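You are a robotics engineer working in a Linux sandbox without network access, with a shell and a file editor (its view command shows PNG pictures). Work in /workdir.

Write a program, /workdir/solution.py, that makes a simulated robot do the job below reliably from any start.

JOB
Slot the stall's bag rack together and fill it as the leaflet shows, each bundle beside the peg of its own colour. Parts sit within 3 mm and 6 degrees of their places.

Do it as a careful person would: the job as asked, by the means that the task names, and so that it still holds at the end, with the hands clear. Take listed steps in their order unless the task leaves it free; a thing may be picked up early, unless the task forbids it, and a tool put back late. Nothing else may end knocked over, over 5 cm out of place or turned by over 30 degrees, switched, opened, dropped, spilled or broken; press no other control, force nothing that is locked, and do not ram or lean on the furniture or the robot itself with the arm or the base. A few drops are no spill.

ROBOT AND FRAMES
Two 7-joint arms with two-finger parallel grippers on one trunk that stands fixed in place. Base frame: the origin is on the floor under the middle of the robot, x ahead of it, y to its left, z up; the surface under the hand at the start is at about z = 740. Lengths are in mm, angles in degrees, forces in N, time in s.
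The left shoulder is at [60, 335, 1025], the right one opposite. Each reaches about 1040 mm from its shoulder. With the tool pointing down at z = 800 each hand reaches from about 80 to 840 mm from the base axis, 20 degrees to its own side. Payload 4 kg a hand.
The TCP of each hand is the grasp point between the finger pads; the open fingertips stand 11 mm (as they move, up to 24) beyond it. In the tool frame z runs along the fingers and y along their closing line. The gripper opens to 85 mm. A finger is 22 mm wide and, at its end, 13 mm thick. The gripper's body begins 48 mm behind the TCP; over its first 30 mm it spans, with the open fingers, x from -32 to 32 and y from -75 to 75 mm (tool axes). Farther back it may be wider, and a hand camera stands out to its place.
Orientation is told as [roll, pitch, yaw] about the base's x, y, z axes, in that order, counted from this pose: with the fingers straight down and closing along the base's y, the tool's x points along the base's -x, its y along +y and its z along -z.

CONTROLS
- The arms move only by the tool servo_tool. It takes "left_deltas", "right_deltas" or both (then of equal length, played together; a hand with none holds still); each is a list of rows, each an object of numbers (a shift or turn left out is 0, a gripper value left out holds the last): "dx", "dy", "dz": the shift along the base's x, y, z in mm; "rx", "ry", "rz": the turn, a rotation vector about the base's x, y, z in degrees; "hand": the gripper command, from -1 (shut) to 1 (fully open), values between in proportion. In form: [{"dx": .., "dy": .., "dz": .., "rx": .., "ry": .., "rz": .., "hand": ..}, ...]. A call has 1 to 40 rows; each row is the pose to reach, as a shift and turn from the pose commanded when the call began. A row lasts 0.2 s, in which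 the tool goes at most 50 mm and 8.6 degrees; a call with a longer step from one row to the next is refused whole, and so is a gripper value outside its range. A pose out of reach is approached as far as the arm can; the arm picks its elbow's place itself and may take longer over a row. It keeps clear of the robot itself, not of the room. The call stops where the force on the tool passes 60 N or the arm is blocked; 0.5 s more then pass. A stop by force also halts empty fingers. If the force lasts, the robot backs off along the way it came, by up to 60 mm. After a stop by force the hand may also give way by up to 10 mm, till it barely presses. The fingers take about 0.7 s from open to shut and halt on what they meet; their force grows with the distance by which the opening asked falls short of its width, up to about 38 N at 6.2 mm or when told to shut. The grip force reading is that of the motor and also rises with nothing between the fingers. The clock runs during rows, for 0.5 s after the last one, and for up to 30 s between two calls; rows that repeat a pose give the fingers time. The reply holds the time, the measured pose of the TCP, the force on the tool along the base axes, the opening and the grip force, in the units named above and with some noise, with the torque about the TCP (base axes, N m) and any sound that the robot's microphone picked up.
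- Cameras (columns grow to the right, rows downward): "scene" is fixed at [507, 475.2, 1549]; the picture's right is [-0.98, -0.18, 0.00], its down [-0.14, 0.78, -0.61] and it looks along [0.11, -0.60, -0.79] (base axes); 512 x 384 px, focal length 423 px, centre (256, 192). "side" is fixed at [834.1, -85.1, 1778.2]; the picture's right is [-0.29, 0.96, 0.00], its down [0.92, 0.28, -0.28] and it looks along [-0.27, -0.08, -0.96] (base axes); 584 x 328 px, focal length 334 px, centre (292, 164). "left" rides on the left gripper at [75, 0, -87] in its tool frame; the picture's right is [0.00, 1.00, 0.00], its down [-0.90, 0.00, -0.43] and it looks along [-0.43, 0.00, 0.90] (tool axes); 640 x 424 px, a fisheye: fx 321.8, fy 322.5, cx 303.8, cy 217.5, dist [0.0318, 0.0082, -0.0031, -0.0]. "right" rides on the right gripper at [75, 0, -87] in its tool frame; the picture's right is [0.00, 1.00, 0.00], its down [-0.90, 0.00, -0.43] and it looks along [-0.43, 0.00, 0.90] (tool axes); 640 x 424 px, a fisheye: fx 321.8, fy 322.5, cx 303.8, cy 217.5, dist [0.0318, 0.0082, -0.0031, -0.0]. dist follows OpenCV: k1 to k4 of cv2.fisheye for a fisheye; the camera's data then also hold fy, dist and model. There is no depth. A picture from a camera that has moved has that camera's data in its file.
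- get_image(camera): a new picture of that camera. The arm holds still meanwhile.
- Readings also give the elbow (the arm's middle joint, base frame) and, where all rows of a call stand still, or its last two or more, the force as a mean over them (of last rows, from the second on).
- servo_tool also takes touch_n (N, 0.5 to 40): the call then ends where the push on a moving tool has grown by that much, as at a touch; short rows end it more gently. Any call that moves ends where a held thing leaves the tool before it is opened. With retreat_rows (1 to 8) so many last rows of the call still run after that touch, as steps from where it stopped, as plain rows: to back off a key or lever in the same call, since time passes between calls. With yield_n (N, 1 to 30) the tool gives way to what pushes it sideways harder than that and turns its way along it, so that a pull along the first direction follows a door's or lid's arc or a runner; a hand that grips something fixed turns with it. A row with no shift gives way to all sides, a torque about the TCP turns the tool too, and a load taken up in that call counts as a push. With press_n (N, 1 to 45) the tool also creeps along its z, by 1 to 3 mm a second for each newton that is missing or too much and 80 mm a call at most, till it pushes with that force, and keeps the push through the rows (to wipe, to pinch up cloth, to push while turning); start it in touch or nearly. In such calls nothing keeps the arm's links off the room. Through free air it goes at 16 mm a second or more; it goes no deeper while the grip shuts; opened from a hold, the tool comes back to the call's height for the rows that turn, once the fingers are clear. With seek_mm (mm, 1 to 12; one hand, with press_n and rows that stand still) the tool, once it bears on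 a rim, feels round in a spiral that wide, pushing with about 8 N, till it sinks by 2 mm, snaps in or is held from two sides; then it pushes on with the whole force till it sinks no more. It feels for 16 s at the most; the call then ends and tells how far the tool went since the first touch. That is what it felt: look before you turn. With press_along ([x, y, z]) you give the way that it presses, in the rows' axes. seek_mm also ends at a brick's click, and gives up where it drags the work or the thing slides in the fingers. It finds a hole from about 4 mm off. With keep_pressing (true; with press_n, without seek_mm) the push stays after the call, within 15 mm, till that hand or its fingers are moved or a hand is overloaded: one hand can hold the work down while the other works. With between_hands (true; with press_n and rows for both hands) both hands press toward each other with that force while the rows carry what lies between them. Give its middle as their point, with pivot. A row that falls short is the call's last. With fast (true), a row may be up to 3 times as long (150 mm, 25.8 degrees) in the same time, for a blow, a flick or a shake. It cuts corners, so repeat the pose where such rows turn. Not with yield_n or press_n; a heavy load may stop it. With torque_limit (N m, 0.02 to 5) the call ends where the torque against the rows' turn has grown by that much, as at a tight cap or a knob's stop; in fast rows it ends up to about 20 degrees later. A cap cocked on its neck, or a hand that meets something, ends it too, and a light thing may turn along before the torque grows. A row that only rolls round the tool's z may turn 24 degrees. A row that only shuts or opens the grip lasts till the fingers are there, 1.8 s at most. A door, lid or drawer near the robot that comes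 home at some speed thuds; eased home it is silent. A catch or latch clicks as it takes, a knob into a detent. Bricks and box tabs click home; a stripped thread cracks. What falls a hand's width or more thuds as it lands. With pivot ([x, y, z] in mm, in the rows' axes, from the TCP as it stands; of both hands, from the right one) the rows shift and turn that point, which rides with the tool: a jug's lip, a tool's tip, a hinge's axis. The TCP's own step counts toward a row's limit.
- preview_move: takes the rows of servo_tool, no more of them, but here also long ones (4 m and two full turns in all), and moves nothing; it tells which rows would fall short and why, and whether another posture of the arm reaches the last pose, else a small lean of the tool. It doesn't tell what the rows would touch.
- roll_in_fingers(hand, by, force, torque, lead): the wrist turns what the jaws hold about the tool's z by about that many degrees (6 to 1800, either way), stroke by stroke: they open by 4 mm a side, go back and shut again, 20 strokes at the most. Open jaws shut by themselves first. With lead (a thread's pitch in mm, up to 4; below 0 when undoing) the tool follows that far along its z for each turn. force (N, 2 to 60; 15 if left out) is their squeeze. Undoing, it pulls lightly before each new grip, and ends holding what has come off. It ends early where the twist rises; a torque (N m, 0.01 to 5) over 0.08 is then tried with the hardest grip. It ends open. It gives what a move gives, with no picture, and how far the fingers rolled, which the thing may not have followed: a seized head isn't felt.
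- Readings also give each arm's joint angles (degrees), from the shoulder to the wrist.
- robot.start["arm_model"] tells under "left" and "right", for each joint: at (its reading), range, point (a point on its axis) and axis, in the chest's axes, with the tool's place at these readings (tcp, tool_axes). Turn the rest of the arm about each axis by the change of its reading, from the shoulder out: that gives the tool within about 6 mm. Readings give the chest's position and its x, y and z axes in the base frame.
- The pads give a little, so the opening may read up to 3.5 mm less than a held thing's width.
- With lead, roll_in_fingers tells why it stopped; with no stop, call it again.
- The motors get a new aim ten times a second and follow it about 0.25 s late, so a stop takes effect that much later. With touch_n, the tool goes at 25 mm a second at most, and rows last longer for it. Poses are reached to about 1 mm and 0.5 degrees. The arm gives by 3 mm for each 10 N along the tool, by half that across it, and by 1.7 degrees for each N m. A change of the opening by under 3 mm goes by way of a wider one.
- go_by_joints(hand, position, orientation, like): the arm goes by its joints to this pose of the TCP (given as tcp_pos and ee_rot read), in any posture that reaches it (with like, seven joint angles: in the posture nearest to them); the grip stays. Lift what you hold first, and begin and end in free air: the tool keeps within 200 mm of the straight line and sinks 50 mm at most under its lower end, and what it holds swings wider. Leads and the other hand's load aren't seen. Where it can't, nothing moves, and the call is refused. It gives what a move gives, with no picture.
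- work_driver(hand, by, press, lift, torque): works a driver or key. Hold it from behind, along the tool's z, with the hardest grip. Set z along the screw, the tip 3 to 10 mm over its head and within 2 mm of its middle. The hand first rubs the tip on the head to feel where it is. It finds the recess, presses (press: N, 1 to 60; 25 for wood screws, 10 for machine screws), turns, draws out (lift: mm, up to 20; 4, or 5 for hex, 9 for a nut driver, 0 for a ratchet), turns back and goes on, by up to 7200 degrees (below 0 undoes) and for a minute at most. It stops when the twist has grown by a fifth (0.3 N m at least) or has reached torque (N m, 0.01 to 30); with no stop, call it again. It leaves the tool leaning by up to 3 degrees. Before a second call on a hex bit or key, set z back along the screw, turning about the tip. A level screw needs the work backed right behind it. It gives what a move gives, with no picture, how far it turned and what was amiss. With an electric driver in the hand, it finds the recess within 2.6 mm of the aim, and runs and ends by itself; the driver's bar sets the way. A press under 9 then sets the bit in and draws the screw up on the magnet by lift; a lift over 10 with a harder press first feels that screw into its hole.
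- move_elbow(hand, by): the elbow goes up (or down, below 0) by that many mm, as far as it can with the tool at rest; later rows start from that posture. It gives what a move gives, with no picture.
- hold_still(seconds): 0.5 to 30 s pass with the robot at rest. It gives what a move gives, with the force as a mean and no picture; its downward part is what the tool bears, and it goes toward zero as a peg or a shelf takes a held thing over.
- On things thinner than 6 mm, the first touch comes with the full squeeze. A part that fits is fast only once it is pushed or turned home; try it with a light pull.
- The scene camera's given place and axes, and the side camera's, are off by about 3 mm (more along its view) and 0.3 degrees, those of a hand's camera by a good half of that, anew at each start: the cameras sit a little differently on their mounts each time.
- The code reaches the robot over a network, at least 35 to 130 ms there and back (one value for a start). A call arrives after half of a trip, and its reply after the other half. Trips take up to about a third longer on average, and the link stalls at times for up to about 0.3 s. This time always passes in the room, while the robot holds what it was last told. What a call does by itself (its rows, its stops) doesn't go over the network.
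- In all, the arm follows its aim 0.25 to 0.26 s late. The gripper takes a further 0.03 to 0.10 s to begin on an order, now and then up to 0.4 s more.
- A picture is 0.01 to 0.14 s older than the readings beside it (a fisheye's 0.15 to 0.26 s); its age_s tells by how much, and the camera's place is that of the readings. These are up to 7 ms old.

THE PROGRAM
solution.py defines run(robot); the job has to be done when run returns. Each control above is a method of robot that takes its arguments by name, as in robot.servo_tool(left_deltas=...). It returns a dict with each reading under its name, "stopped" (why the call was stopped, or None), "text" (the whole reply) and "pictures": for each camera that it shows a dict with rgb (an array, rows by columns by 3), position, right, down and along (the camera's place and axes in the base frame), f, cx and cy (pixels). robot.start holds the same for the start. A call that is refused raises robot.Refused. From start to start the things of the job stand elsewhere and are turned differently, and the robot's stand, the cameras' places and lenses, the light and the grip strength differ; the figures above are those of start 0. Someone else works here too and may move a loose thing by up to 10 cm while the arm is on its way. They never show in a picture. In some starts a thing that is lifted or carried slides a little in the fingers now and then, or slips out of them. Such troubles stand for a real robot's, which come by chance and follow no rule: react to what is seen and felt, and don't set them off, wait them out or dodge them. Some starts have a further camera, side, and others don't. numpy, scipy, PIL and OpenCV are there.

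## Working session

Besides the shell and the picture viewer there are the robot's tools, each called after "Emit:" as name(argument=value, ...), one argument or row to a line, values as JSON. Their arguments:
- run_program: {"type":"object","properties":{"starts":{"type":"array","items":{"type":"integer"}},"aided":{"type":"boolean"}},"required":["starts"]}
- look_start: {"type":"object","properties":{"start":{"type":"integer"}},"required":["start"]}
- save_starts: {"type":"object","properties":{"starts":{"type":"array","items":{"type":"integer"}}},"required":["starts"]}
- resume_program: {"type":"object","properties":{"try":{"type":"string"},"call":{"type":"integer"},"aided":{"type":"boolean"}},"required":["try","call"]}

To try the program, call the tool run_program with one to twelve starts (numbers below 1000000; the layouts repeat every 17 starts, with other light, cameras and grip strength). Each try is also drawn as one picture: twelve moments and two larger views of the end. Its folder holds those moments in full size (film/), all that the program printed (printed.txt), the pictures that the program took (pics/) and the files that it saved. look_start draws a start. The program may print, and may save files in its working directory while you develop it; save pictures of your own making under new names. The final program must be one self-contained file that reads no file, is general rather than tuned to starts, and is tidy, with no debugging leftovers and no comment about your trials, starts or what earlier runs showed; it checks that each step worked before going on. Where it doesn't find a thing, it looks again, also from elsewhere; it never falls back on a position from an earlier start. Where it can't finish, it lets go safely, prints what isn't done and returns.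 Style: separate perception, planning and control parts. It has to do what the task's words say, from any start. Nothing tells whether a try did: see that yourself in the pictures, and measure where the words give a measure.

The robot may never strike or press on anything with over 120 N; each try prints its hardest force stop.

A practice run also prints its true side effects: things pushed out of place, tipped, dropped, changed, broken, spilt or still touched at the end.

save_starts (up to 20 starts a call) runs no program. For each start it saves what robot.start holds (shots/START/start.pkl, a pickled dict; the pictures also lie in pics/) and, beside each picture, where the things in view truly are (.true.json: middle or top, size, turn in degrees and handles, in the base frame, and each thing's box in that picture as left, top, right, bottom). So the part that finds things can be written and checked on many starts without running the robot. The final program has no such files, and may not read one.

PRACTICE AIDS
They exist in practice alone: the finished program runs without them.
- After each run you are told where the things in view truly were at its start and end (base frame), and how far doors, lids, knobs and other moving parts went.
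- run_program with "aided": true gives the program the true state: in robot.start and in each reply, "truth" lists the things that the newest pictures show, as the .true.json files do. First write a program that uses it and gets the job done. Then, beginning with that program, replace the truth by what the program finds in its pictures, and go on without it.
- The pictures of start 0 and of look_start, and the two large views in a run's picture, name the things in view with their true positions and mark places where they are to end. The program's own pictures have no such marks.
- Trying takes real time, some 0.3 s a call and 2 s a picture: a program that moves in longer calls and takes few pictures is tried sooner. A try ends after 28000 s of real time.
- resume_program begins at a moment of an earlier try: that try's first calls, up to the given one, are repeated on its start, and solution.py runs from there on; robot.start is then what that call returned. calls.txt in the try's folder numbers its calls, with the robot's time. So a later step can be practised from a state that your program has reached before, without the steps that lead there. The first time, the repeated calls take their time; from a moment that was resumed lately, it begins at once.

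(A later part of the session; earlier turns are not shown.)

```bash
cd /workdir; cat src/30_vision.py src/35_find.py
```

```text
# ======================================================================================================
# Perception: pictures and model fitting
# ======================================================================================================

def sample(image, pixels):
    """Bilinear look-up at any array of (column, row) pairs."""
    flat = pixels.reshape(-1, 2).astype(np.float32)
    padded = np.pad(flat, ((0, -len(flat) % 1024 + 1024), (0, 0))).reshape(-1, 1024, 2)
    values = cv2.remap(image, padded, None, cv2.INTER_LINEAR, borderMode=cv2.BORDER_REPLICATE)
    return values.reshape(-1, *image.shape[2:])[:len(flat)].reshape(pixels.shape[:-1] + image.shape[2:])


def tones_of(rgb):
    """Log red over green, log blue over green and log brightness, each counted from the table's."""
    logs = np.log(cv2.GaussianBlur(rgb, (0, 0), 0.7) + 8)
    tones = np.dstack([logs[..., 0] - logs[..., 1], logs[..., 2] - logs[..., 1], logs.max(2)])
    few, table = tones[::4, ::4].reshape(-1, 3), np.array([0.08, -0.17, 5.15])
    for reach in (0.16, 0.09):
        near = (length(few[:, :2] - table[:2]) < reach) & (abs(few[:, 2] - table[2]) < 0.45)
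        if near.mean() > 0.04:
            table = np.median(few[near], 0)
    tones[..., 2] += 0.2 * ramp(rgb.max(2), 245, 253)                  # clipped pixels are brighter than they read
    return (tones - table).astype(np.float32)


def ramp(values, zero, one):
    return np.clip((values - zero) / (one - zero), 0, 1).astype(np.float32)


def paint_in(tones, colour, faint=False):
    """How likely tones are to show a paint; faint also accepts it mixed with white."""
    hue, least, gloss = PAINTS[colour]
    off_hue = abs(wrap(np.degrees(np.arctan2(tones[..., 1], tones[..., 0])) - hue))
    saturation = length(tones[..., :2])
    vivid = ramp(saturation + gloss * tones[..., 2], least - 0.07, least + 0.07)
    if faint:
        vivid = ramp(saturation, 0.07, 0.15) * ramp(tones[..., 2], -0.15, 0.05)
    return ramp(off_hue, 32, 22) * vivid * ramp(tones[..., 2], -1.6, -1.3)


class Shot:
    """One picture, with its camera and the parts of the robot that stand in its way."""

    def __init__(self, picture, robot_boxes=Boxes(), pose=None):
        self.rgb = np.asarray(picture['rgb'], np.float32)
        self.focal = np.array([picture['f'], picture.get('fy', picture['f'])], float)
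        self.centre = np.array([picture['cx'], picture['cy']], float)
        self.fisheye = np.array(picture['dist'], float) if picture.get('model') == 'fisheye' else None
        if pose is None:
            axes = np.stack([picture['right'], picture['down'], picture['along']], 1)
            pose = shift(*picture['position']) @ turn(Rotation.from_matrix(axes).as_rotvec(degrees=True))
        self.pose = pose
        apart = robot_boxes.distances(self.eye[None])[0] > 12
        self.robot_boxes = Boxes(robot_boxes.poses[apart], robot_boxes.halves[apart])
        tone = cv2.GaussianBlur(np.log(self.rgb + 40), (0, 0), 0.6)
        gx, gy = (cv2.Sobel(tone, cv2.CV_32F, dx, 1 - dx, scale=0.125) for dx in (1, 0))
        self.gradient = np.dstack([gx, gy]).reshape(*tone.shape[:2], 2, 3)
        self.tensor = np.dstack([(gx * gx).sum(2), (gx * gy).sum(2), (gy * gy).sum(2)])
        self.tones, self.paints = tones_of(self.rgb), {}

    @property
    def eye(self):
        return place_of(self.pose)

    def moved(self, by):
        shot = copy.copy(self)
        shot.pose, shot.robot_boxes = by @ self.pose, self.robot_boxes.at(by)
        return shot

    def project(self, points):
        """Pixels of points in the base frame, and whether they lie within the picture."""
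        local = (points - self.eye) @ self.pose[:3, :3]
        across, depth = length(local[..., :2]), local[..., 2]
        if self.fisheye is None:
            scale = 1 / np.maximum(depth, 1e-3)
        else:
            theta = np.arctan2(across, depth)
            k, t = self.fisheye, theta * theta
            scale = theta * (1 + t * (k[0] + t * (k[1] + t * (k[2] + t * k[3])))) / np.maximum(across, 1e-9)
        pixels = self.centre + self.focal * local[..., :2] * scale[..., None]
        size = np.array(self.rgb.shape[1::-1])
        return pixels, ((pixels > 3) & (pixels < size - 4)).all(-1) & (depth > 0.5 * across)

    def rays(self, pixels):
        """Directions in the base frame of the rays through pixels."""
        flat = (np.asarray(pixels, float) - self.centre) / self.focal
        radius = length(flat)[..., None]
        if self.fisheye is None:
            theta = np.arctan(radius)
        else:
            angles = np.linspace(0, 1.3, 200)
            theta = np.interp(radius, angles * np.polyval([*self.fisheye[::-1], 1], angles ** 2), angles)
        return np.concatenate([unit(flat) * np.sin(theta), np.cos(theta)], -1) @ self.pose[:3, :3].T

    def covered(self, boxes):
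        """A mask of the pixels on which the boxes lie."""
        mask = np.zeros(self.rgb.shape[:2], np.uint8)
        corners = boxes.corners().reshape(-1, 8, 3)
        shares = np.linspace(0, 1, 7)[:, None, None, None]
        ends = [corners[:, [a for a in range(8) for bit in (1, 2, 4) if not a & bit]],
                corners[:, [a | bit for a in range(8) for bit in (1, 2, 4) if not a & bit]]]
        for points in np.moveaxis(ends[0] + shares * (ends[1] - ends[0]), 0, 1).reshape(len(corners), 84, 3):
            points = points[angle(points - self.eye, self.pose[:3, 2]) < 76]
            if len(points) > 2:
                cv2.fillConvexPoly(mask, cv2.convexHull(np.round(self.project(points)[0]).astype(np.int32)), 1)
        return mask > 0

    @cached_property
    def masked(self):
        return self.covered(self.robot_boxes)

    def paint(self, colour):
        if colour not in self.paints:
            self.paints[colour] = paint_in(self.tones, colour)
        return self.paints[colour]

    def sees(self, points, blockers=Boxes()):
        return self.project(points)[1] & ~(self.robot_boxes + blockers).hide(self.eye, points)

    def edge_normals(self, points, directions):
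        pixels, inside = self.project(points)
        along = unit(self.project(points + 0.2 * directions)[0] - pixels)
        return pixels, np.stack([-along[..., 1], along[..., 0]], -1), inside

    def edge_strength(self, pixels, normals):
        """How clearly the picture shows an edge across the normals, from 0 to 1."""
        xx, xy, yy = np.moveaxis(sample(self.tensor, pixels), -1, 0)
        nx, ny = normals[..., 0], normals[..., 1]
        across = np.maximum(xx * nx * nx + 2 * xy * nx * ny + yy * ny * ny, 0)
        clear = np.maximum(np.sqrt(across) - 1.5 * np.sqrt(np.maximum(xx + yy - across, 0)), 0)
        return clear ** 2 / (clear ** 2 + 0.04 ** 2)

    def nearest_edges(self, pixels, normals, reach):
        """Offsets along the normals to the likeliest edges within reach (pixels), and their strengths."""
        steps = np.arange(-reach - 0.5, reach + 0.6, 0.5)
        spots = pixels[:, None] + steps[:, None] * normals[:, None]
        slope = sum(sample(np.ascontiguousarray(self.gradient[:, :, k]), spots) * normals[:, k, None, None]
                    for k in (0, 1))
        slope = length(slope)
        before, here, after = slope[:, :-2], slope[:, 1:-1], slope[:, 2:]
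        strength = self.edge_strength(spots[:, 1:-1], normals[:, None]) * ((here >= before) & (here > after))
        rows = np.arange(len(pixels))
        best = np.argmax(strength * here ** 0.3 * np.exp(-(steps[1:-1] / reach) ** 2), 1)
        a, b, c = before[rows, best], here[rows, best], after[rows, best]
        return steps[1 + best] + 0.25 * (a - c) / np.minimum(a - 2 * b + c, -1e-9), strength[rows, best]


@dataclass
class Match:
    """A fitted pose; support is the share of the edges in sight that the pictures confirm."""
    pose: np.ndarray
    support: float
    count: int

    def holds(self, support=0.45, count=12):
        return self.support >= support and self.count >= count


def edges_in_sight(shape, pose, shot, blockers):
    """The edge samples that a shot can show, thinned out where they are foreshortened."""
    eye = apply(inv(pose), shot.eye)
    lines = shape.edges(eye)
    breadth = np.minimum(1.4 * length(np.cross(unit(lines[:, :3] - eye), lines[:, 3:])), 1)
    lines = lines[(np.diff(np.floor(np.cumsum(np.r_[0.5, breadth]))) > 0) & (breadth > 0.35)]
    return lines[shot.sees(apply(pose, lines[:, :3]), blockers)]


def edge_scores(shape, poses, shots, blockers=Boxes(), most=120):
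    """Mean edge strength for each of many poses that lie close to the first of them."""
    total, count = np.zeros(len(poses)), np.full(len(poses), 4.0)
    for shot in shots:
        lines = edges_in_sight(shape, poses[0], shot, blockers)
        lines = lines[::len(lines) // most + 1]
        directions = lines[:, 3:] @ poses[:, :3, :3].transpose(0, 2, 1)
        pixels, normals, inside = shot.edge_normals(apply(poses, lines[:, :3]), directions)
        total += (shot.edge_strength(pixels, normals) * inside).sum(1)
        count += inside.sum(1)
    return total / count


def sweep(shape, pose, shots, spans, steps, blockers=Boxes()):
    """The best pose on a grid of shifts and turns (six spans and steps, in the thing's own axes)."""
    axes = [np.arange(-(span // step), span // step + 1) * step for span, step in zip(spans, steps)]
    grid = np.array(sorted(itertools.product(*axes), key=lambda six: sum(map(abs, six))), float)
    moves = np.tile(np.eye(4), (len(grid), 1, 1))
    moves[:, :3, 3], moves[:, :3, :3] = grid[:, :3], Rotation.from_rotvec(grid[:, 3:], degrees=True).as_matrix()
    scores = edge_scores(shape, pose @ moves, shots, blockers)
    return pose @ moves[np.argmax(scores - 0.012 * length(grid / np.maximum(spans, 1e-9)))]


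def fit(shape, pose, shots, slack, blockers=Boxes(), reaches=(4, 3, 2, 1.5), prior=None):
    """Pull a model's edges onto the pictures' edges; slack is how far each of its six freedoms may stray."""
    prior = pose if prior is None else prior
    stiffness = 1 / np.maximum(slack, 1e-4) ** 2
    support, count = 0.0, 0
    for reach in reaches:
        rows, offsets, strengths = [], [], []
        for shot in shots:
            lines = edges_in_sight(shape, pose, shot, blockers)
            if len(lines):
                pixels, normals, _ = shot.edge_normals(apply(pose, lines[:, :3]), lines[:, 3:] @ pose[:3, :3].T)
                nudged = np.array([pose @ twist(six) for six in 0.01 * np.eye(6)])
                rows.append(np.sum((shot.project(apply(nudged, lines[:, :3]))[0] - pixels) * normals, 2).T / 0.01)
                offset, strength = shot.nearest_edges(pixels, normals, reach)
                offsets.append(offset)
                strengths.append(strength)
        if not rows:
            break
        rows, offsets, strengths = np.vstack(rows), np.concatenate(offsets), np.concatenate(strengths)
        strayed, step = untwist(inv(prior) @ pose), np.zeros(6)
        for _ in range(6):
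            weights = strengths / (1 + ((offsets - rows @ step) / (0.4 * reach)) ** 2) ** 2
            step = np.linalg.solve(rows.T @ (rows * weights[:, None]) + np.diag(stiffness),
                                   rows.T @ (weights * offsets) - stiffness * strayed)
        pose = pose @ twist(step)
        count = len(offsets)
        support = float(np.mean((strengths > 0.2) & (abs(offsets - rows @ step) < 1.3)))
    return Match(pose, support, count)


def camera_mount(picture, tool):
    """Where the hand's camera sits in the tool frame, from the open finger pads in its picture."""
    shot = Shot(picture, pose=tool @ CAMERA_MOUNT)
    pose = sweep(PADS, tool, [shot], (4.5, 4.5, 4.5, 0, 0, 0), (0.5, 0.5, 0.75, 1, 1, 1))
    match = fit(PADS, pose, [shot], np.array([4, 4, 4, 0.4, 0.4, 0.4]), reaches=(3, 2, 1.5), prior=tool)
    return inv(match.pose) @ shot.pose if match.holds(0.4) else None


class Plan:
    """A level grid over part of the table, onto which pictures are projected as if seen from straight above."""

    def __init__(self, area, z, cell):
        x0, x1, y0, y1 = area
        self.cell, self.z = cell, z
        self.points = np.stack(np.meshgrid(np.arange(x0, x1, cell), np.arange(y0, y1, cell), [z]), -1)[:, :, 0]

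    def blend(self, shots, layer, blockers=Boxes()):
        """The mean over the shots of an image that is made from each, leaving out what the blockers cover."""
        total, seen = 0.0, 0.3
        for shot in shots:
            pixels, inside = shot.project(self.points)
            weight = inside * (1 - sample(np.float32(shot.masked | shot.covered(blockers)), pixels))
            total, seen = total + weight * sample(layer(shot), pixels), seen + weight
        return (total / seen).astype(np.float32)

    def search(self, images, score, yaws, count, apart):
        """The level poses at which a score peaks.

        The score is given one function for each image, which takes a rectangle in the sought thing's axes as
        (x, y, half length, half width) and returns the image's mean over it for every place of the thing.
        """
        rows, columns = self.points.shape[:2]
        side = int(np.hypot(rows, columns)) + 2

        def means_of(image):
            def mean(x, y, half_x, half_y):
                size = [2 * int(round(half / self.cell - 0.5)) + 1 for half in (half_x, half_y)]
                return np.roll(cv2.blur(image, size), (-round(y / self.cell), -round(x / self.cell)), (0, 1))
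            return mean

        scores = []
        for yaw in yaws:
            warp = cv2.getRotationMatrix2D((columns / 2, rows / 2), float(yaw), 1.0)
            warp[:, 2] += (side - columns) / 2, (side - rows) / 2
            turned = score(*(means_of(cv2.warpAffine(image, warp, (side, side))) for image in images))
            scores.append(cv2.warpAffine(turned, warp, (columns, rows), flags=cv2.INTER_LINEAR | cv2.WARP_INVERSE_MAP))
        scores = np.array(scores)
        best = scores.max(0)
        found = []
        for _ in range(count):
            cell = np.unravel_index(best.argmax(), best.shape)
            found.append(level(*self.points[cell], yaws[scores[(..., *cell)].argmax()]))
            best[(abs(apply(inv(found[-1]), self.points)[..., :2]) < apart).all(-1)] = -np.inf
        return found


def area_round(pose, half_x, half_y=None):
    x, y, _ = place_of(pose)
    half_y = half_y or half_x
    return x - half_x, x + half_x, y - half_y, y + half_y


def dark_lines(shot):
    """How much darker each pixel is than its surroundings, for grooves and holes."""
    red = cv2.GaussianBlur(shot.rgb[..., 0], (0, 0), 0.5) + 10
    size = 2 * int(7 * shot.focal[0] / (shot.eye[2] - TABLE) + 1.5) + 1
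    return np.clip(1 - red / cv2.morphologyEx(red, cv2.MORPH_CLOSE, np.ones((size, size), np.uint8)), 0, 0.4)


def settle(shape, pose, shots, blockers=Boxes(), span=6.0):
    """Fit a thing that stands level, from a pose that is some mm and a few degrees off."""
    pose = sweep(shape, pose, shots, (span, span, 0, 0, 0, 3), (span / 4, span / 4, 1, 1, 1, 1), blockers)
    return fit(shape, pose, shots, np.array([span, span, 0.3, 0, 0, 3]), blockers, (3, 2, 1.5))


def best_of(matches, support, count=12):
    return max((match for match in matches if match.holds(support, count)), key=lambda match: match.support,
               default=None)


def find_base(shots, area, blockers=Boxes()):
    """The rack's frame, from the base's dark grooves and holes."""
    def score(dark):
        holes = sum(dark(x, POST_Y, 7, 7) for x in (-POST_X, POST_X)) + sum(dark(PEG_X, y, 4, 4) for y in BAY_Y)
        return (np.minimum(dark(-GROOVE_X, 0, 3, 112), dark(GROOVE_X, 0, 3, 112)) + 0.12 * holes
                - dark(0, 0, 75, 110) - 0.7 * dark(PEG_X, 0, 14, 120))

    plan = Plan(area, TABLE + BASE_HEIGHT, 3.0)
    poses = plan.search([plan.blend(shots, dark_lines)], score, np.arange(0, 360, 2.0), 2, 12)
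    return best_of((settle(BASE, pose, shots, blockers, 8.0) for pose in poses), 0.4, 60)


def find_bar(shots, area, blockers):
    """The bar, as a strip of wood with bare table around it; its x points to the end with the posts."""
    def score(wood):
        return (wood(0, 0, 152, 17) - 0.6 * np.maximum(wood(0, -29, 150, 5), wood(0, 29, 150, 5))
                - 0.05 * (wood(-163, 0, 7, 16) + wood(163, 0, 7, 16)))

    def posts_seen(pose):
        return sum(edge_scores(POST, post_in_bar(pose, x)[None], shots, blockers)[0] for x in BAR_POSTS)

    plan = Plan(area, TABLE + BAR_HEIGHT, 3.0)
    wood = plan.blend(shots, lambda shot: ramp(shot.tones[..., 0], 0.04, 0.12) * ramp(shot.tones[..., 2], -0.9, -0.6),
                      blockers)
    poses = plan.search([wood], score, np.arange(0, 180, 2.0), 3, 12)
    match = best_of((settle(BAR, pose, shots, blockers, 8.0) for pose in poses), 0.3, 40)
    return match and settle(BAR, max(match.pose, match.pose @ turn(Z, 180), key=posts_seen), shots, blockers, 2.0)


def post_in_bar(bar, x):
    return bar @ level(x, 0, POST.size[2] / 2 - SOCKET_DEPTH, 90)


def find_leaflet(shots, rack):
    """The leaflet's board, as a tall white sheet behind the base."""
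    x, y, _ = place_of(rack)
    grid = np.array(list(itertools.product(np.arange(130, 400, 12), np.arange(-380, 380, 15), np.arange(-30, 31, 5))))
    poses = np.tile(shift(x, y, TABLE + 4), (len(grid), 1, 1))
    poses[:, :2, 3] += grid[:, :2]
    poses[:, :3, :3] = Rotation.from_euler('ZY', np.c_[grid[:, 2], np.full(len(grid), LEAFLET_LEAN)], True).as_matrix()
    rim = LEAFLET.lines[::3]
    outward = np.cross(rim[:, 3:], X)
    scores = 0.0
    for shot in shots:
        paper = shot.tones[..., 2] + 2 * shot.tones[..., 1] - 2 * length(shot.tones[..., :2] - (0, 0.1))
        paper = cv2.GaussianBlur(cv2.morphologyEx(paper, cv2.MORPH_CLOSE, np.ones((5, 5), np.uint8)), (0, 0), 1.5)
        (inner, seen), (outer, _) = (shot.project(apply(poses, rim[:, :3] + k * outward)) for k in (-12, 12))
        scores = scores + (np.clip(sample(paper, inner) - sample(paper, outer), -0.25, 0.25) * seen).mean(1)
    pose = sweep(LEAFLET, poses[np.argmax(scores)], shots, (9, 12, 0, 0, 0, 3), (3, 3, 1, 1, 1, 1))
    return best_of([fit(LEAFLET, pose, shots, np.array([10, 10, 5, 1, 2, 3]))], 0.3, 40)


def find_upright_bundle(colour, shots, area, blockers):
    """A bundle that stands on its long edge, from the band across its tinted top."""
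    def score(band, tint):
        return (band(0, 0, 14, 16) - 0.25 * (band(-21, 0, 4, 15) + band(21, 0, 4, 15))
                + np.minimum(tint(-49, 0, 32, 15), tint(49, 0, 32, 15))
                - 0.25 * (tint(0, -25, 80, 4) + tint(0, 25, 80, 4)) - 0.1 * (tint(-89, 0, 4, 15) + tint(89, 0, 4, 15)))

    plan = Plan(area, TABLE + BUNDLE.size[2], 3.0)
    band = plan.blend(shots, lambda shot: shot.paint(colour))
    tint = plan.blend(shots, lambda shot: paint_in(cv2.GaussianBlur(shot.tones, (0, 0), 2.0), colour, faint=True))
    pose, = plan.search([band, tint], score, np.arange(0, 180, 4.0), 1, 60)
    return best_of([settle(BUNDLE, pose @ shift(z=-BUNDLE.size[2] / 2), shots, blockers)], 0.3, 40)


def find_stored_plates(shape, colour, count, shots, area, blockers, yaws=np.arange(0, 180, 2.0)):
    """Plates that stand on edge in their stand, from the bright lines of their top edges."""
    def score(lines):
        half = shape.size[0] / 2
        return (lines(0, 0, half, 3) - 0.7 * np.maximum(lines(0, -8, half, 3), lines(0, 8, half, 3))
                - 0.1 * (lines(-half - 6, 0, 5, 3) + lines(half + 6, 0, 5, 3)))

    def bright(shot):
        others = np.maximum(shot.paint('orange'), shot.covered(blockers)) if colour == 'wood' else 0
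        return (shot.paint(colour) * (1 - others) * np.exp(shot.tones[..., 2])).astype(np.float32)

    plan = Plan(area, TABLE + STAND_FLOOR + shape.size[2], 2.0)
    poses = plan.search([plan.blend(shots, bright)], score, yaws, count, (200, 24))
    poses = [pose @ shift(z=-shape.size[2] / 2) for pose in poses]
    neighbours = [shape.boxes.at(pose) for pose in poses]
    matches = [settle(shape, pose, shots, sum(neighbours[:i] + neighbours[i + 1:], blockers))
               for i, pose in enumerate(poses)]
    return [match for match in matches if match.holds(0.4, 30)]


def table_map(shots, known):
    """Points of the table, each with its distance from the table's edge and from anything unknown."""
    def bare(shot):
        return ramp(length(shot.tones[..., :2]), 0.13, 0.09) * ramp(abs(shot.tones[..., 2] + 0.12), 0.45, 0.35)

    plan = Plan(WORKSPACE, TABLE, 5.0)
    points = plan.points.reshape(-1, 3)
    taken = (known.distances(points + Z).min(1) < 12).reshape(plan.points.shape[:2])
    free = cv2.medianBlur(np.uint8((plan.blend(shots, bare, known) > 0.55) | taken), 5)
    return points, ndimage.distance_transform_edt(np.pad(free, 1))[1:-1, 1:-1].ravel() * plan.cell


class PegView:
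    """The rays that pass close by a place, each with the likelihood that it shows a peg's colour."""

    def __init__(self, colour, centre, shots, blockers, lookalikes):
        grid = np.stack(np.meshgrid(*[np.arange(-34, 35, 2.0)] * 2), -1).reshape(-1, 2)
        grid = grid[length(grid) < 33]
        self.blockers, self.eyes, rows = blockers, [shot.eye for shot in shots], []
        for index, shot in enumerate(shots):
            points = apply(shift(*centre) @ turn(swing(Z, shot.eye - centre)), np.c_[grid, 0 * grid[:, 0]])
            points = points[shot.sees(points + 8 * unit(shot.eye - points), blockers.grown(1.0))]
            pixels = shot.project(points)[0]
            clear = sample(np.float32(shot.covered(lookalikes)), pixels) < 0.1
            rows.append(np.c_[points, unit(points - shot.eye), sample(shot.paint(colour), pixels),
                              np.full(len(points), index)][clear])
        rows = np.vstack(rows)
        self.points, self.rays, self.paint, self.shot = rows[:, :3], rows[:, 3:6], rows[:, 6], rows[:, 7].astype(int)

    def outline(self, middle, axis, radius, half):
        """The signed distance of each ray from the outline of a cylinder."""
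        offset = self.points - middle
        cosine = self.rays @ axis
        sine = np.sqrt(np.maximum(1 - cosine ** 2, 1e-6))
        depth = np.sum(offset * self.rays, 1)
        along = (offset @ axis - depth * cosine) / sine
        across = np.sqrt(np.maximum(np.sum(offset ** 2, 1) - depth ** 2 - along ** 2, 1e-6))
        beyond, short = abs(along) - half * sine, radius * abs(cosine) + 0.2
        u, v = np.maximum(beyond, 0) / short, across / radius
        k = np.hypot(u, v)
        return np.maximum((k - 1) * k / np.hypot(u / short, v / radius), beyond - short)

    def silhouette(self, pose, stems, blur):
        axis, middle = pose[:3, 2], place_of(pose)
        head = self.outline(middle, axis, PEG.RADIUS, PEG.HALF)
        stem = self.outline(middle + axis * (PEG.TIP - PEG.HALF) / 2, axis, PEG.STEM_RADIUS, (-PEG.TIP - PEG.HALF) / 2)
        return np.clip(0.5 - np.minimum(head, np.where(stems, stem, np.inf)) / blur, 0, 1)

    def fit(self, pose, slack, blurs=(7, 6, 5, 4, 2.5, 2.5)):
        """Match the peg's outline to its colour; slack is how far it may shift, and turn about its x and y."""
        prior, stiffness = pose, 1 / np.maximum(slack, 1e-3) ** 2

        def moved(five):
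            return shift(*five[:3]) @ prior @ turn([*five[3:], 0])

        five, overlap = np.zeros(5), 0.0
        for blur in blurs:
            stem = apply(moved(five), [(0, 0, PEG.TIP + 6)])
            stems = np.array([not self.blockers.grown(-1.0).hide(eye, stem)[0] for eye in self.eyes])[self.shot]
            drawn = self.silhouette(moved(five), stems, blur)
            rows = np.array([self.silhouette(moved(five + step), stems, blur) - drawn for step in 0.3 * np.eye(5)]) / 0.3
            five = five + np.linalg.solve(rows @ rows.T + np.diag(stiffness), rows @ (self.paint - drawn) - stiffness * five)
            overlap = 2 * drawn @ self.paint / (drawn @ drawn + self.paint @ self.paint + 1e-6)
        return Match(moved(five), float(overlap), int(drawn @ self.paint))


def peg_pose(middle, axis):
    """A peg's pose with its y level, so that fingers from above close along it."""
    heading = np.degrees(np.arctan2(axis[1], axis[0])) if abs(axis[2]) < 0.999 else 0.0
    return level(*middle, heading) @ turn(Y, angle(Z, axis))


def find_peg(colour, shots, area, blockers, lookalikes):
    """A peg in any pose, from the blobs of its colour that the pictures agree on."""
    heights = TABLE + np.arange(10, 100, 5.0)
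    spots, layers = [], []
    for shot in shots:
        paint = shot.paint(colour) * ~shot.covered(lookalikes)
        scale = shot.focal[0] / (shot.eye[2] - TABLE)
        layers.append(cv2.GaussianBlur(paint, (0, 0), 4 * scale))
        _, _, stats, middles = cv2.connectedComponentsWithStats(np.uint8(layers[-1] > 0.45))
        for ray in shot.rays(middles[1:][stats[1:, cv2.CC_STAT_AREA] > 30 * scale ** 2]):
            spots.extend(shot.eye + ray * ((heights - shot.eye[2]) / ray[2])[:, None])
    spots = np.array([spot for spot in spots if area[0] < spot[0] < area[1] and area[2] < spot[1] < area[3]])
    if not len(spots):
        return None
    votes = sum(shot.sees(spots, blockers) * (sample(layer, shot.project(spots)[0]) - 0.3)
                for shot, layer in zip(shots, layers))
    votes = votes - 0.004 * (spots[:, 2] - TABLE) - 10 * (blockers.distances(spots).min(1, initial=99) < 3)
    return resting_peg(colour, spots[np.argmax(votes)], shots, blockers, lookalikes)


def resting_peg(colour, spot, shots, blockers, lookalikes):
    """The pose of the peg near a spot: standing, lying or on its head if one of these fits, or else leaning."""
    view = PegView(colour, spot, shots, blockers, lookalikes)
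    column = np.c_[np.tile(spot[:2], (130, 1)), TABLE + np.arange(130)]
    filled = blockers.grown(np.array([2, 2, 0])).distances(column).min(1, initial=9) < 0.5
    guesses = [(Z, TABLE - PEG.TIP)]
    for floor in [TABLE, *column[:-1, 2][filled[:-1] & ~filled[1:]]]:
        guesses += [(turn(Z, heading)[:3, 0], floor + PEG.RADIUS) for heading in range(0, 360, 45)]
        guesses += [(-Z, floor + PEG.HALF)] + [(Z, floor + PEG.HALF), (Z, floor - PEG.TIP)] * int(floor > TABLE)
    ray = unit(sum(unit(eye - spot) for eye in view.eyes))
    matches = [view.fit(peg_pose(spot + ray * (z - spot[2]) / ray[2], axis), (8, 8, 0, 20 * (axis[2] == 0), 0))
               for axis, z in guesses]

    def merit(match):
        underside = place_of(match.pose) - 8 * Z
        return match.support - 0.05 * (match.pose[2, 2] < -0.5) - (blockers.distances(underside[None]).min() == 0)

    stable = max(matches, key=merit)
    leaning = max((view.fit(stable.pose @ turn(lean), (6, 6, 4, 20, 20)) for lean in (30 * X, -30 * X, 30 * Y, -30 * Y)),
                  key=lambda match: match.support)
    best = leaning if leaning.support > stable.support + 0.05 and 20 < angle(Z, leaning.pose[:3, 2]) < 160 else stable
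    return best_of([Match(peg_pose(place_of(best.pose), best.pose[:3, 2]), best.support, best.count)], 0.65, 40)
```

```bash
cd /workdir; cat src/50_reach.py src/55_plan.py
```

```text
# ======================================================================================================
# Planning: reach and paths
# ======================================================================================================

class Arm:
    """What one arm can reach, judged with its elbow up."""

    def __init__(self, side, model, chest):
        joints = np.array(model['point'], float) + chest
        self.side, self.sign = side, 1.0 if side == 'left' else -1.0
        self.shoulder = np.r_[joints[0, :2], joints[1, 2]]
        self.upper, self.fore = length(joints[3] - joints[1]), length(joints[5] - joints[3])
        self.hand = length(np.array(model['tcp']) + chest - joints[5])

    def posture(self, tools):
        """For tool poses: the wrist's place, its bend, the hand's spin from the middle of its range, the forearm."""
        fingers = tools[..., :3, 2]
        wrist = place_of(tools) - self.hand * fingers
        span = np.minimum(length(wrist - self.shoulder), self.upper + self.fore - 1e-3)[..., None]
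        out = unit(wrist - self.shoulder)
        up = unit(Z - out * out[..., 2:])
        along = (self.upper ** 2 - self.fore ** 2 + span ** 2) / (2 * span)
        forearm = (span - along) * out - np.sqrt(np.maximum(self.upper ** 2 - along ** 2, 0)) * up
        hinge = -unit(np.cross(forearm, fingers))
        closing = tools[..., :3, 1]
        spin = np.degrees(np.arctan2(np.sum(np.cross(closing, hinge) * fingers, -1), np.sum(closing * hinge, -1)))
        return wrist, angle(forearm, fingers), spin, forearm

    def margin(self, tools, strict=True):
        """How far tool poses lie inside the arm's range, in mm of reach or their like; negative if outside."""
        wrist, bend, spin, _ = self.posture(tools)
        span = length(wrist - self.shoulder)
        limits = [self.upper + self.fore - 3 - span, span - 270, 3 * (112 - bend), wrist[..., 0] - 160]
        if strict:
            limits += [3 * (bend - 15), 2 * (145 - abs(spin)), wrist[..., 0] - 190, self.sign * wrist[..., 1] + 130]
        return np.min(limits, 0)

    def gaps(self, tools, body, others):
        """Clearance of the hand (a body in the tool frame) and of the forearm from other boxes, up to 80 mm."""
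        wrist, _, _, forearm = self.posture(tools)
        along = [others.distances(wrist - share * forearm).min(1) - 50 for share in np.linspace(0, 1, 6)]
        return np.min([body.gaps(tools, others, 80.0), *along], 0)

    def parked(self):
        """A pose out to the arm's own side, from which the other arm is free to work."""
        return level(430, self.shoulder[1] + self.sign * 130, TABLE + 290, 180 + self.sign * 20) @ DOWN

    def pulled_in(self, tools):
        """Tool poses drawn level toward the shoulder as far as is needed to reach them."""
        out = self.posture(tools)[0] - self.shoulder
        limit = np.sqrt(np.maximum((self.upper + self.fore - 3.5) ** 2 - out[:, 2] ** 2, 0))
        tools = tools.copy()
        tools[:, :2, 3] -= unit(out[:, :2]) * np.maximum(length(out[:, :2]) - limit, 0)[:, None]
        return tools

    def yaw_and_lean(self, tool, spin=None):
        """A tool pose as a yaw, counted on through the last joint's range, and a lean from the vertical."""
        lean = swing(-Z, tool[:3, 2])
        yaw = yaw_of(turn(-lean) @ tool @ DOWN)
        wrist, _, usual, _ = self.posture(tool)
        out = wrist - self.shoulder
        near = 180 + np.degrees(np.arctan2(out[1], out[0])) + (usual if spin is None else spin)
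        return near + wrap(yaw - near), lean

    def between(self, start, goal, shares, spin=None):
        """Tool poses on the way from start to goal, turning the way round that the last joint allows."""
        (yaw0, lean0), (yaw1, lean1) = self.yaw_and_lean(start, spin), self.yaw_and_lean(goal)
        if angle(start[:3, 1], goal[:3, 1]) < 12 and spin is None:
            yaw1 = yaw0 + wrap(yaw1 - yaw0)
        shares = np.asarray(shares, float)[:, None]
        turns = (Rotation.from_rotvec(lean0 + shares * (lean1 - lean0), degrees=True)
                 * Rotation.from_rotvec((yaw0 + shares * (yaw1 - yaw0)) * Z, degrees=True))
        poses = np.tile(np.eye(4), (len(shares), 1, 1))
        poses[:, :3, :3] = turns.as_matrix() @ DOWN[:3, :3]
        poses[:, :3, 3] = place_of(start) + shares * (place_of(goal) - place_of(start))
        return poses


def line(start, goal, count=12):
    """Poses on the straight way from start to goal."""
    return np.array([start @ twist(share * untwist(inv(start) @ goal)) for share in np.linspace(0, 1, count)])


def turned_between(poses):
    steps = poses[1:, :3, :3] @ poses[:-1, :3, :3].transpose(0, 2, 1)
    return np.degrees(Rotation.from_matrix(steps).magnitude())


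def resample(poses, mm, degrees):
    """Rows along a finely sampled path, none longer than mm or degrees, eased in and out."""
    effort = np.maximum(length(np.diff(place_of(poses), axis=0)) / mm, turned_between(poses) / degrees)
    effort = np.r_[0, np.cumsum(effort + 1e-9)]
    total = effort[-1]
    if total <= 2.5:
        marks = np.linspace(0, total, int(np.ceil(total)) + 1)[1:]
    else:
        marks = np.r_[np.linspace(0.5, total - 0.5, int(np.ceil(total - 1)) + 1), total]
    rows = []
    for mark in marks:
        i = int(np.clip(np.searchsorted(effort, mark), 1, len(effort) - 1))
        share = (mark - effort[i - 1]) / (effort[i] - effort[i - 1])
        rows.append(poses[i - 1] @ twist(share * untwist(inv(poses[i - 1]) @ poses[i])))
    return np.array(rows)



def route(arm, start, goal, body, obstacles, other_arm, spin):
    """A way up, across and down that keeps the body (boxes in the tool frame) clear, as three legs."""
    ends = np.array([start, goal])
    clear_ends, apart = body.gaps(ends, obstacles), min(40.0, arm.gaps(ends[:1], body, other_arm)[0] - 5)
    reach = length(body.corners()[:, :2]).max()
    best, best_slack = None, -4.0
    for height in np.arange(min(start[2, 3], goal[2, 3]), 1140, 15.0):
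        a, b = (shift(z=max(height - end[2, 3], 0)) @ end for end in ends)
        across = arm.between(a, b, np.linspace(0, 1, 41), spin)
        legs = [arm.pulled_in(leg) for leg in (line(start, a, 8), across, line(b, goal, 8))]
        path = np.concatenate(legs)
        needed = np.full(len(path), 24.0)
        for end, clear in zip(ends, clear_ends):
            strayed = length(place_of(path - end)[:, :2]) + reach * length(path[:, :3, 0] - end[:3, 0])
            needed = np.minimum(needed, clear - 1 + 0.4 * strayed)
        slack = (body.gaps(path, obstacles) - needed).min()
        if (slack > best_slack and arm.margin(path[8:-8], strict=False).min() > 0
                and arm.gaps(path, body, other_arm).min() > apart):
            best, best_slack = legs, slack
            if slack >= 0:
                break
    return best


def eyes_round(target, away, slopes):
    """Points on rings above a target, at some angles from the vertical."""
    return np.array([apply(level(*target, azimuth) @ turn(Y, slope), away * Z)
                     for slope in slopes for azimuth in range(0, 360, 20)])


def poses_seeing(eye, target):
    """Tool poses that put the hand's camera at an eye point, with the target in view and clear of the fingers."""
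    toward = swing(-Z, target - eye)
    turns = (Rotation.from_rotvec(np.repeat([[0.0], [0.35], [0.7], [1.0]], 18, 0) * toward, degrees=True)
             * Rotation.from_rotvec(np.tile(np.arange(0, 360, 20), 4)[:, None] * Z, degrees=True))
    poses = np.tile(np.eye(4), (len(turns), 1, 1))
    poses[:, :3, :3] = turns.as_matrix() @ DOWN[:3, :3]
    poses[:, :3, 3] = eye - poses[:, :3, :3] @ place_of(CAMERA_MOUNT)
    return poses[in_view(poses, target)]


def in_view(tools, target):
    cameras = tools @ CAMERA_MOUNT
    right, down, along = np.einsum('ni,nij->jn', target - place_of(cameras), cameras[:, :3, :3])
    return (abs(right) < 0.5 * along) & (down > -0.42 * along) & (down < 0.03 * along)


def insight(shape, pose, eye, blockers, freedoms):
    """How firmly the edges that an eye sees pin down some of a thing's six freedoms (an information matrix)."""
    lines = shape.edges(apply(inv(pose), eye))
    lines = lines[~blockers.hide(eye, apply(pose, lines[:, :3]))]
    sight = lines[:, :3] - apply(inv(pose), eye)
    normals = np.cross(unit(sight), lines[:, 3:]) * (300 / length(sight))[:, None]
    rows = np.c_[normals, np.cross(lines[:, :3], normals) / shape.size.max() * 2][:, freedoms]
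    return rows.T @ rows


# ======================================================================================================
# Planning: grasps and moves
# ======================================================================================================

class Grasps:
    """The ways to hold a kind of part, as tool poses in its frame, and the turns that leave it looking the same."""

    def __init__(self, width, openings, release, choices, turns=(0, 180)):
        self.width, self.openings, self.release = width, openings, release
        self.poses = np.array([shift(x, 0, z) @ turn(Z, yaw) @ turn(Y, tilt) @ DOWN @ shift(z=bite - finger_reach(width))
                               for x, z, yaw, tilt, bite, _ in choices])
        self.costs = np.array([choice[-1] for choice in choices])
        self.symmetries = np.array([turn(Z, degrees) for degrees in turns])


def plate_grasps(shape, offsets):
    """Grasps on the top edge, best near the first offset, where the camera also sees the plate's end."""
    thickness, top = shape.size[1], shape.size[2] / 2
    return Grasps(thickness, (22.0, 30.0), thickness + 10,
                  [(x, top - 14, 0, tilt, 12, 0.04 * abs(x - offsets[0]) + abs(tilt) * (0.07 if tilt > 0 else 0.1))
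                   for x in offsets for tilt in (0, -10, 10, -20, 20, -30, 30, -40, 40, 50)])


GRASPS = {
    SIDE: plate_grasps(SIDE, (-24, 0, 24)),
    WALL: plate_grasps(WALL, (-22, 0, 22)),
    SIGN: plate_grasps(SIGN, (-20, 0, 20, 40)),
    POST: Grasps(16.0, (28.0, 36.0), 26.0,
                 [(0, 54, yaw, tilt, 12, 0.07 * abs(tilt)) for yaw in (0, 90) for tilt in range(-40, 51, 10)]),
    BUNDLE: Grasps(34.0, (41.0, 46.0, 54.0, 68.0), 40.0,
                   [(x, 57.5 - depth, 0, tilt, 6, 0.06 * abs(x) + 0.08 * abs(tilt) + 1.5 * (depth < 20))
                    for x in (0, -20, 20, -40, 40) for tilt in (0, -12, 12, -24, 24, 36) for depth in (14, 22)]),
    PEG: Grasps(19.0, (26.0, 32.0), 26.0,
                [(side * x, z, 0, side * tilt, bite, cost) for side in (1, -1) for x, z, tilt, bite, cost in (
                    (0, 4, 0, 10, 0), (0, 4, 6, 10, 0), (0, 4, 10, 9, 0.2), (0, 3, 15, 8, 0.5), (4.5, 4, 0, 10, 0.7),
                    (4.5, 4, 5, 10, 0.7), (5.5, 5, -2.5, 9, 1.5), (0, 1, 30, 4, 2), (0, -0.4, 45, 1, 3), (0, 2.4, 60, 3.5, 3), (0, 3, 75, 5.5, 2),
                    (0, 0, 90, 8, 1), (0, 5, 90, 8, 2), (0, -5, 90, 8, 2), (0, -3, 105, 5.5, 2), (0, -2.4, 120, 3.5, 3),
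                    (0, 0.4, 135, 1, 3))], range(0, 360, 15))}


def clearance_cost(gaps):
    return np.where(gaps > 0, 10 / np.maximum(gaps, 1.5) - 1 + 12 * np.maximum(1.5 - gaps, 0), np.inf)


@dataclass
class Option:
    """One end of a move: the part's pose as gripped (in the frame of its place), the opening and any drop."""
    local: np.ndarray
    opening: float
    drop: float


@dataclass
class Move:
    part: Part
    arm: Arm
    grasp: np.ndarray
    pick: Option
    target: Place
    put: Option
    cost: float


def cost_of(chain):
    return sum(move.cost + 12 for move in chain) if chain else np.inf


class Planner:
    """Chooses hands, grasps and stops on the way for the scene as it is known."""

    def __init__(self, scene, arms):
        self.scene, self.arms = scene, arms

    def variants(self, part, place, picking):
        """The part's poses in the grip at a place, with their costs and drops.

        A loose plate or bundle can be tipped over by the closing fingers, which brings a far one within reach, and
        a bundle can be let go a little above its seat, where the fingers have no room to go down with it.
        """
        shape, local = part.shape, place.local
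        choices = [(local, 0.0, 0.0)]
        upright = self.scene.pose(place)[2, 2] > 0.95
        if picking and upright and (shape, place.frame) == (BUNDLE, 'table'):
            pivot = shift(z=10)
            choices += [(shift(z=abs(lean) / 8) @ local @ pivot @ turn(X, lean) @ inv(pivot), 6 + abs(lean) / 2, 0.0)
                        for lean in (-21, -14, -7, 7, 14, 21)]
        elif picking and place.frame == 'stand':
            pivot = shift(z=7 - shape.size[2] / 2)
            foot = level(*place_of(local @ pivot), yaw_of(local))
            choices = [(foot @ turn(X, lean) @ inv(pivot), abs(lean), 0.0) for lean in (0, -2.5, 2.5, -4.5, 4.5)]
        elif not picking and shape is BUNDLE and place.depth:
            choices += [(local, 1 + 0.5 * drop, drop) for drop in np.arange(9.0, 40.0, 3.0)]
        return [(pose @ turned, cost, drop) for pose, cost, drop in choices for turned in GRASPS[shape].symmetries]

    def options(self, part, place, arm, picking, ignored=(), poses=None):
        """For each of the part's grasps, the cost of its best use at a place (or infinity), and that use."""
        grasps, frame = GRASPS[part.shape], self.scene.frames[place.frame]
        variants = self.variants(part, place, picking)
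        poses = grasps.poses if poses is None else poses
        tools = np.array([shift(z=drop) @ frame @ local for local, _, drop in variants])[:, None] @ poses
        margins = np.minimum(arm.margin(tools), arm.margin(shift(z=place.depth + 12) @ tools))
        costs = (np.array([cost for _, cost, _ in variants])[:, None] + 0.08 * np.maximum(45 - margins, 0)
                 + 0.03 * np.maximum(angle(tools[..., :3, 2], -Z) - 45, 0) + 0.01 * np.maximum(-arm.sign * tools[..., 1, 3], 0))
        costs[(margins < 1) | (tools[..., 2, 2] > -0.3)] = np.inf
        others = self.scene.obstacles([part, *ignored]).near(place_of(self.scene.pose(place)), 420)
        live = np.isfinite(costs)
        costs[live] += clearance_cost(gripper_boxes(grasps.width).gaps(tools[live], others, 10.0))
        live = np.isfinite(costs)
        itself = part.shape.boxes.at(self.scene.pose(place)) if picking and part.shape is not PEG else Boxes()
        widths = np.array(grasps.openings if picking else [grasps.release])
        gaps = np.array([np.minimum(gripper_boxes(width).gaps(tools[live], others + itself, 10.0),
                                    (width - grasps.width) / 2 if picking else 10.0) for width in widths])
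        openings = np.zeros(costs.shape)
        openings[live] = widths[gaps.argmax(0)]
        costs[live] += clearance_cost(gaps.max(0))
        best = costs.argmin(0)
        return costs.min(0), [Option(variants[v][0], openings[v, g], variants[v][2]) for g, v in enumerate(best)]

    def put_with(self, part, arm, grasp, places):
        """The best of some places, with its option, for a part that is held by a grasp; None if there is none."""
        found = [(*self.options(part, place, arm, False, poses=grasp[None]), place) for place in places]
        costs, options, place = min(found, key=lambda entry: entry[0][0], default=([np.inf], None, None))
        return (place, options[0]) if np.isfinite(costs[0]) else None

    def moves(self, part, stops, ignored=()):
        """The cheapest chain of moves that takes a part to one of the last stops, by way of the earlier ones.

        The stops are given as lists of places; the search takes in one more list at a time, from the last.
        """
        known = {}

        def at(place, arm, picking):
            if (place, arm, picking) not in known:
                known[place, arm, picking] = self.options(part, place, arm, picking, ignored)
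            return known[place, arm, picking]

        def hop(source, target):
            found = []
            for arm in self.arms:
                pick_costs, picks = at(source, arm, True)
                if np.isfinite(pick_costs).any():
                    put_costs, puts = at(target, arm, False)
                    costs = pick_costs + put_costs + GRASPS[part.shape].costs
                    g = costs.argmin()
                    if np.isfinite(costs[g]):
                        found.append(Move(part, arm, GRASPS[part.shape].poses[g], picks[g], target, puts[g], costs[g]))
            return min(found, key=lambda move: move.cost, default=None)

        def cheapest(source, onward):
            return min(([move, *rest] for target, rest in onward if (move := hop(source, target))),
                       key=cost_of, default=None)

        if not any(np.isfinite(at(part.place, arm, True)[0]).any() for arm in self.arms):
            return None
        onward = [(place, []) for place in stops[-1]]
        for places in stops[-2::-1]:
            if (chain := cheapest(part.place, onward)) and cost_of(chain) < 45:
                return chain
            onward += [(place, chain) for place in places if (chain := cheapest(place, onward))]
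        return cheapest(part.place, onward)

    def free_places(self, part, yaws):
        """For each arm and yaw, the two nearest places on the bare table that have room round them."""
        scene = self.scene
        points, room = scene.table
        here = place_of(scene.pose(part.place) if part.place else scene.frames['rack'])
        obstacles = scene.boxes([part])
        if part.shape is BUNDLE:
            busy = [PEG.boxes.at(scene.pose(peg.place)) for peg in scene.all(PEG) if peg.place]
            busy += [scene.FIXTURES[name].boxes.at(scene.frames[name]) for name in ('rack', 'stand')]
            obstacles += sum(busy, Boxes()).grown(65)
        rest = shift(z=PEG.RADIUS) @ turn(Y, 90) if part.shape is PEG else shift(z=part.shape.size[2] / 2)
        spots = points[(room > 30) & (points[:, :2] % 10 == 0).all(1)]
        spots = spots[np.argsort(length(spots - here))]
        found = []
        for yaw, arm in itertools.product(yaws, self.arms):
            poses = np.tile(level(0, 0, 0, yaw) @ rest, (len(spots), 1, 1))
            poses[:, :3, 3] += spots
            above = np.tile(turn(Z, 180) @ DOWN, (len(spots), 1, 1))
            above[:, :3, 3] = spots + 140 * Z
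            poses = poses[arm.margin(above) > 0]
            corners = apply(poses, part.shape.boxes.corners())[..., :2]
            cells = np.clip(np.round((corners - points[0, :2]) / 5), 0, (points[-1, :2] - points[0, :2]) / 5).astype(int)
            poses = poses[room.reshape(-1, int(np.ptp(points[:, 0]) / 5) + 1)[cells[..., 1], cells[..., 0]].min(1) > 12]
            poses = poses[part.shape.boxes.gaps(poses, obstacles, 80.0) > (70 if part.shape is PEG else 28)]
            for _ in range(2):
                found += [Place('table', pose) for pose in poses[:1]]
                poses = poses[(length(place_of(poses)[:, None] - place_of(poses[:1])) > 70).all(1)]
        return found

    def stops_for(self, part):
        """Where a part can be set down to be gripped anew, as lists in the order in which it would pass them."""
        scene = self.scene
        bare = not any(other.seat or scene.on_rack(other) for other in scene.parts if other is not part)
        if part.shape is PEG:
            on_base = [Place('rack', level(0, y, PEG.RADIUS, yaw) @ turn(Y, 90))
                       for yaw in range(0, 360, 90) for y in (-50, 30)]
            return [on_base if bare else self.free_places(part, range(0, 360, 90)),
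                    scene.vacant([Place('bar', shift(x, 0, PEG.HALF), SOCKET_DEPTH) for x in BAR_HOLES])]
        if part.shape is BUNDLE:
            on_base = [Place('rack', level(0, y, BUNDLE.size[2] / 2)) for y in (-50, 0)]
            return [on_base if bare else [], self.free_places(part, (0, 90))]
        if part.shape is POST:
            return [scene.vacant([Place('bar', post_in_bar(np.eye(4), x), SOCKET_DEPTH) for x in BAR_POSTS])]
        height = STAND_FLOOR + part.shape.size[2] / 2
        return [scene.vacant([Place('stand', shift(0, y, height), SOCKET_DEPTH) for y in scene.slots])]

    def chain(self, part, stops):
        """The moves that bring a part to one of the last stops, led by any that clear bundles out of its way."""
        best = self.moves(part, stops)
        if cost_of(best) < 40 * len(best or ()):
            return best
        here = place_of(self.scene.pose(part.place))
        loose = [other for other in self.scene.all(BUNDLE) if other is not part and other.place and not other.seat
                 and BUNDLE.boxes.at(self.scene.pose(other.place)).distances(here[None]).min() < 110]
        aside = {other: self.moves(other, self.stops_for(other)) for other in loose}
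        for count in (1, 2, 3):
            for blockers in itertools.combinations([other for other in loose if aside[other]], count):
                if rest := self.moves(part, stops, blockers):
                    best = min(best, [move for other in blockers for move in aside[other]] + rest, key=cost_of)
        return best

    def to_seat(self, part):
        """A chain of moves into the rack; of like seats the farthest is filled first, so as not to hide the others."""
        seats = sorted(self.scene.open_seats(part), key=lambda seat: -round(self.scene.pose(seat)[0, 3] / 30))
        return self.chain(part, [*self.stops_for(part), seats[:1]])

    def next_move(self):
        """What to do next, by the leaflet's order; None if there is no way on.

        Stray things are first taken off the rack, and fallen pegs are stood in the bar while the bare base still
        leaves room to turn them.
        """
        scene = self.scene
        todo = [part for part in scene.due() if part.place]
        strays = [part for part in scene.parts if not part.seat and part not in todo and scene.on_rack(part)]
        fallen = [peg for peg in scene.all(PEG) if peg.place and scene.pose(peg.place)[2, 2] < 0.9
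                  and not any(part.seat for part in scene.parts)]
        for parts in (strays, fallen):
            if chain := min((self.chain(part, self.stops_for(part)) for part in parts), key=cost_of, default=None):
                return chain[0]
        for parts in [[part for part in todo if scene.on_rack(part)], *([part] for part in todo if part.shape is BUNDLE), todo]:
            if chain := min(map(self.to_seat, parts), key=cost_of, default=None):
                return chain[0]
        return None

    def watchposts(self, arm, present, part, pose, tool, working):
        """Poses from which an idle hand's camera adds most to the working hand's own view of a part, best first."""
        blockers = self.scene.boxes([part]) + working
        target = place_of(pose) - 0.3 * part.shape.size[2] * Z
        closing = abs(tool[:3, 1] @ pose[:3, :3]) > 0.7
        freedoms = np.r_[~closing, closing]
        own = insight(part.shape, pose, place_of(tool @ CAMERA_MOUNT), blockers, freedoms) + 0.05 * np.eye(freedoms.sum())
        obstacles = self.scene.obstacles() + Boxes.spanning((0, 1500, -1500, 1500, TABLE, TABLE + 110))
        swept = working.at(shift(z=-40)) + working.at(shift(z=40))
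        body, found = gripper_boxes(85), []
        choices = [poses_seeing(eye, target) for eye in eyes_round(target, 320, (30, 45, 58))]
        for poses in [present[None][in_view(present[None], target)], *choices]:
            poses = poses[arm.margin(poses) > 20]
            poses = poses[body.gaps(poses, obstacles, 40.0) > 30]
            poses = poses[arm.gaps(poses, body, swept) > 50]
            if len(poses):
                seen = insight(part.shape, pose, place_of(poses[0] @ CAMERA_MOUNT), blockers, freedoms)
                effort = (length(place_of(poses - present)) / 1500 + length((poses - present)[:, :3, 0]) / 8
                          + np.maximum(60 - arm.margin(poses), 0) / 200)
                merit = np.log(np.linalg.eigvalsh(own + seen)[0]) - effort.min() + 0.3 * (effort.min() < 0.02)
                found.append((merit, poses[effort.argmin()]))
        return [pose for _, pose in sorted(found, key=lambda entry: -entry[0])]
```

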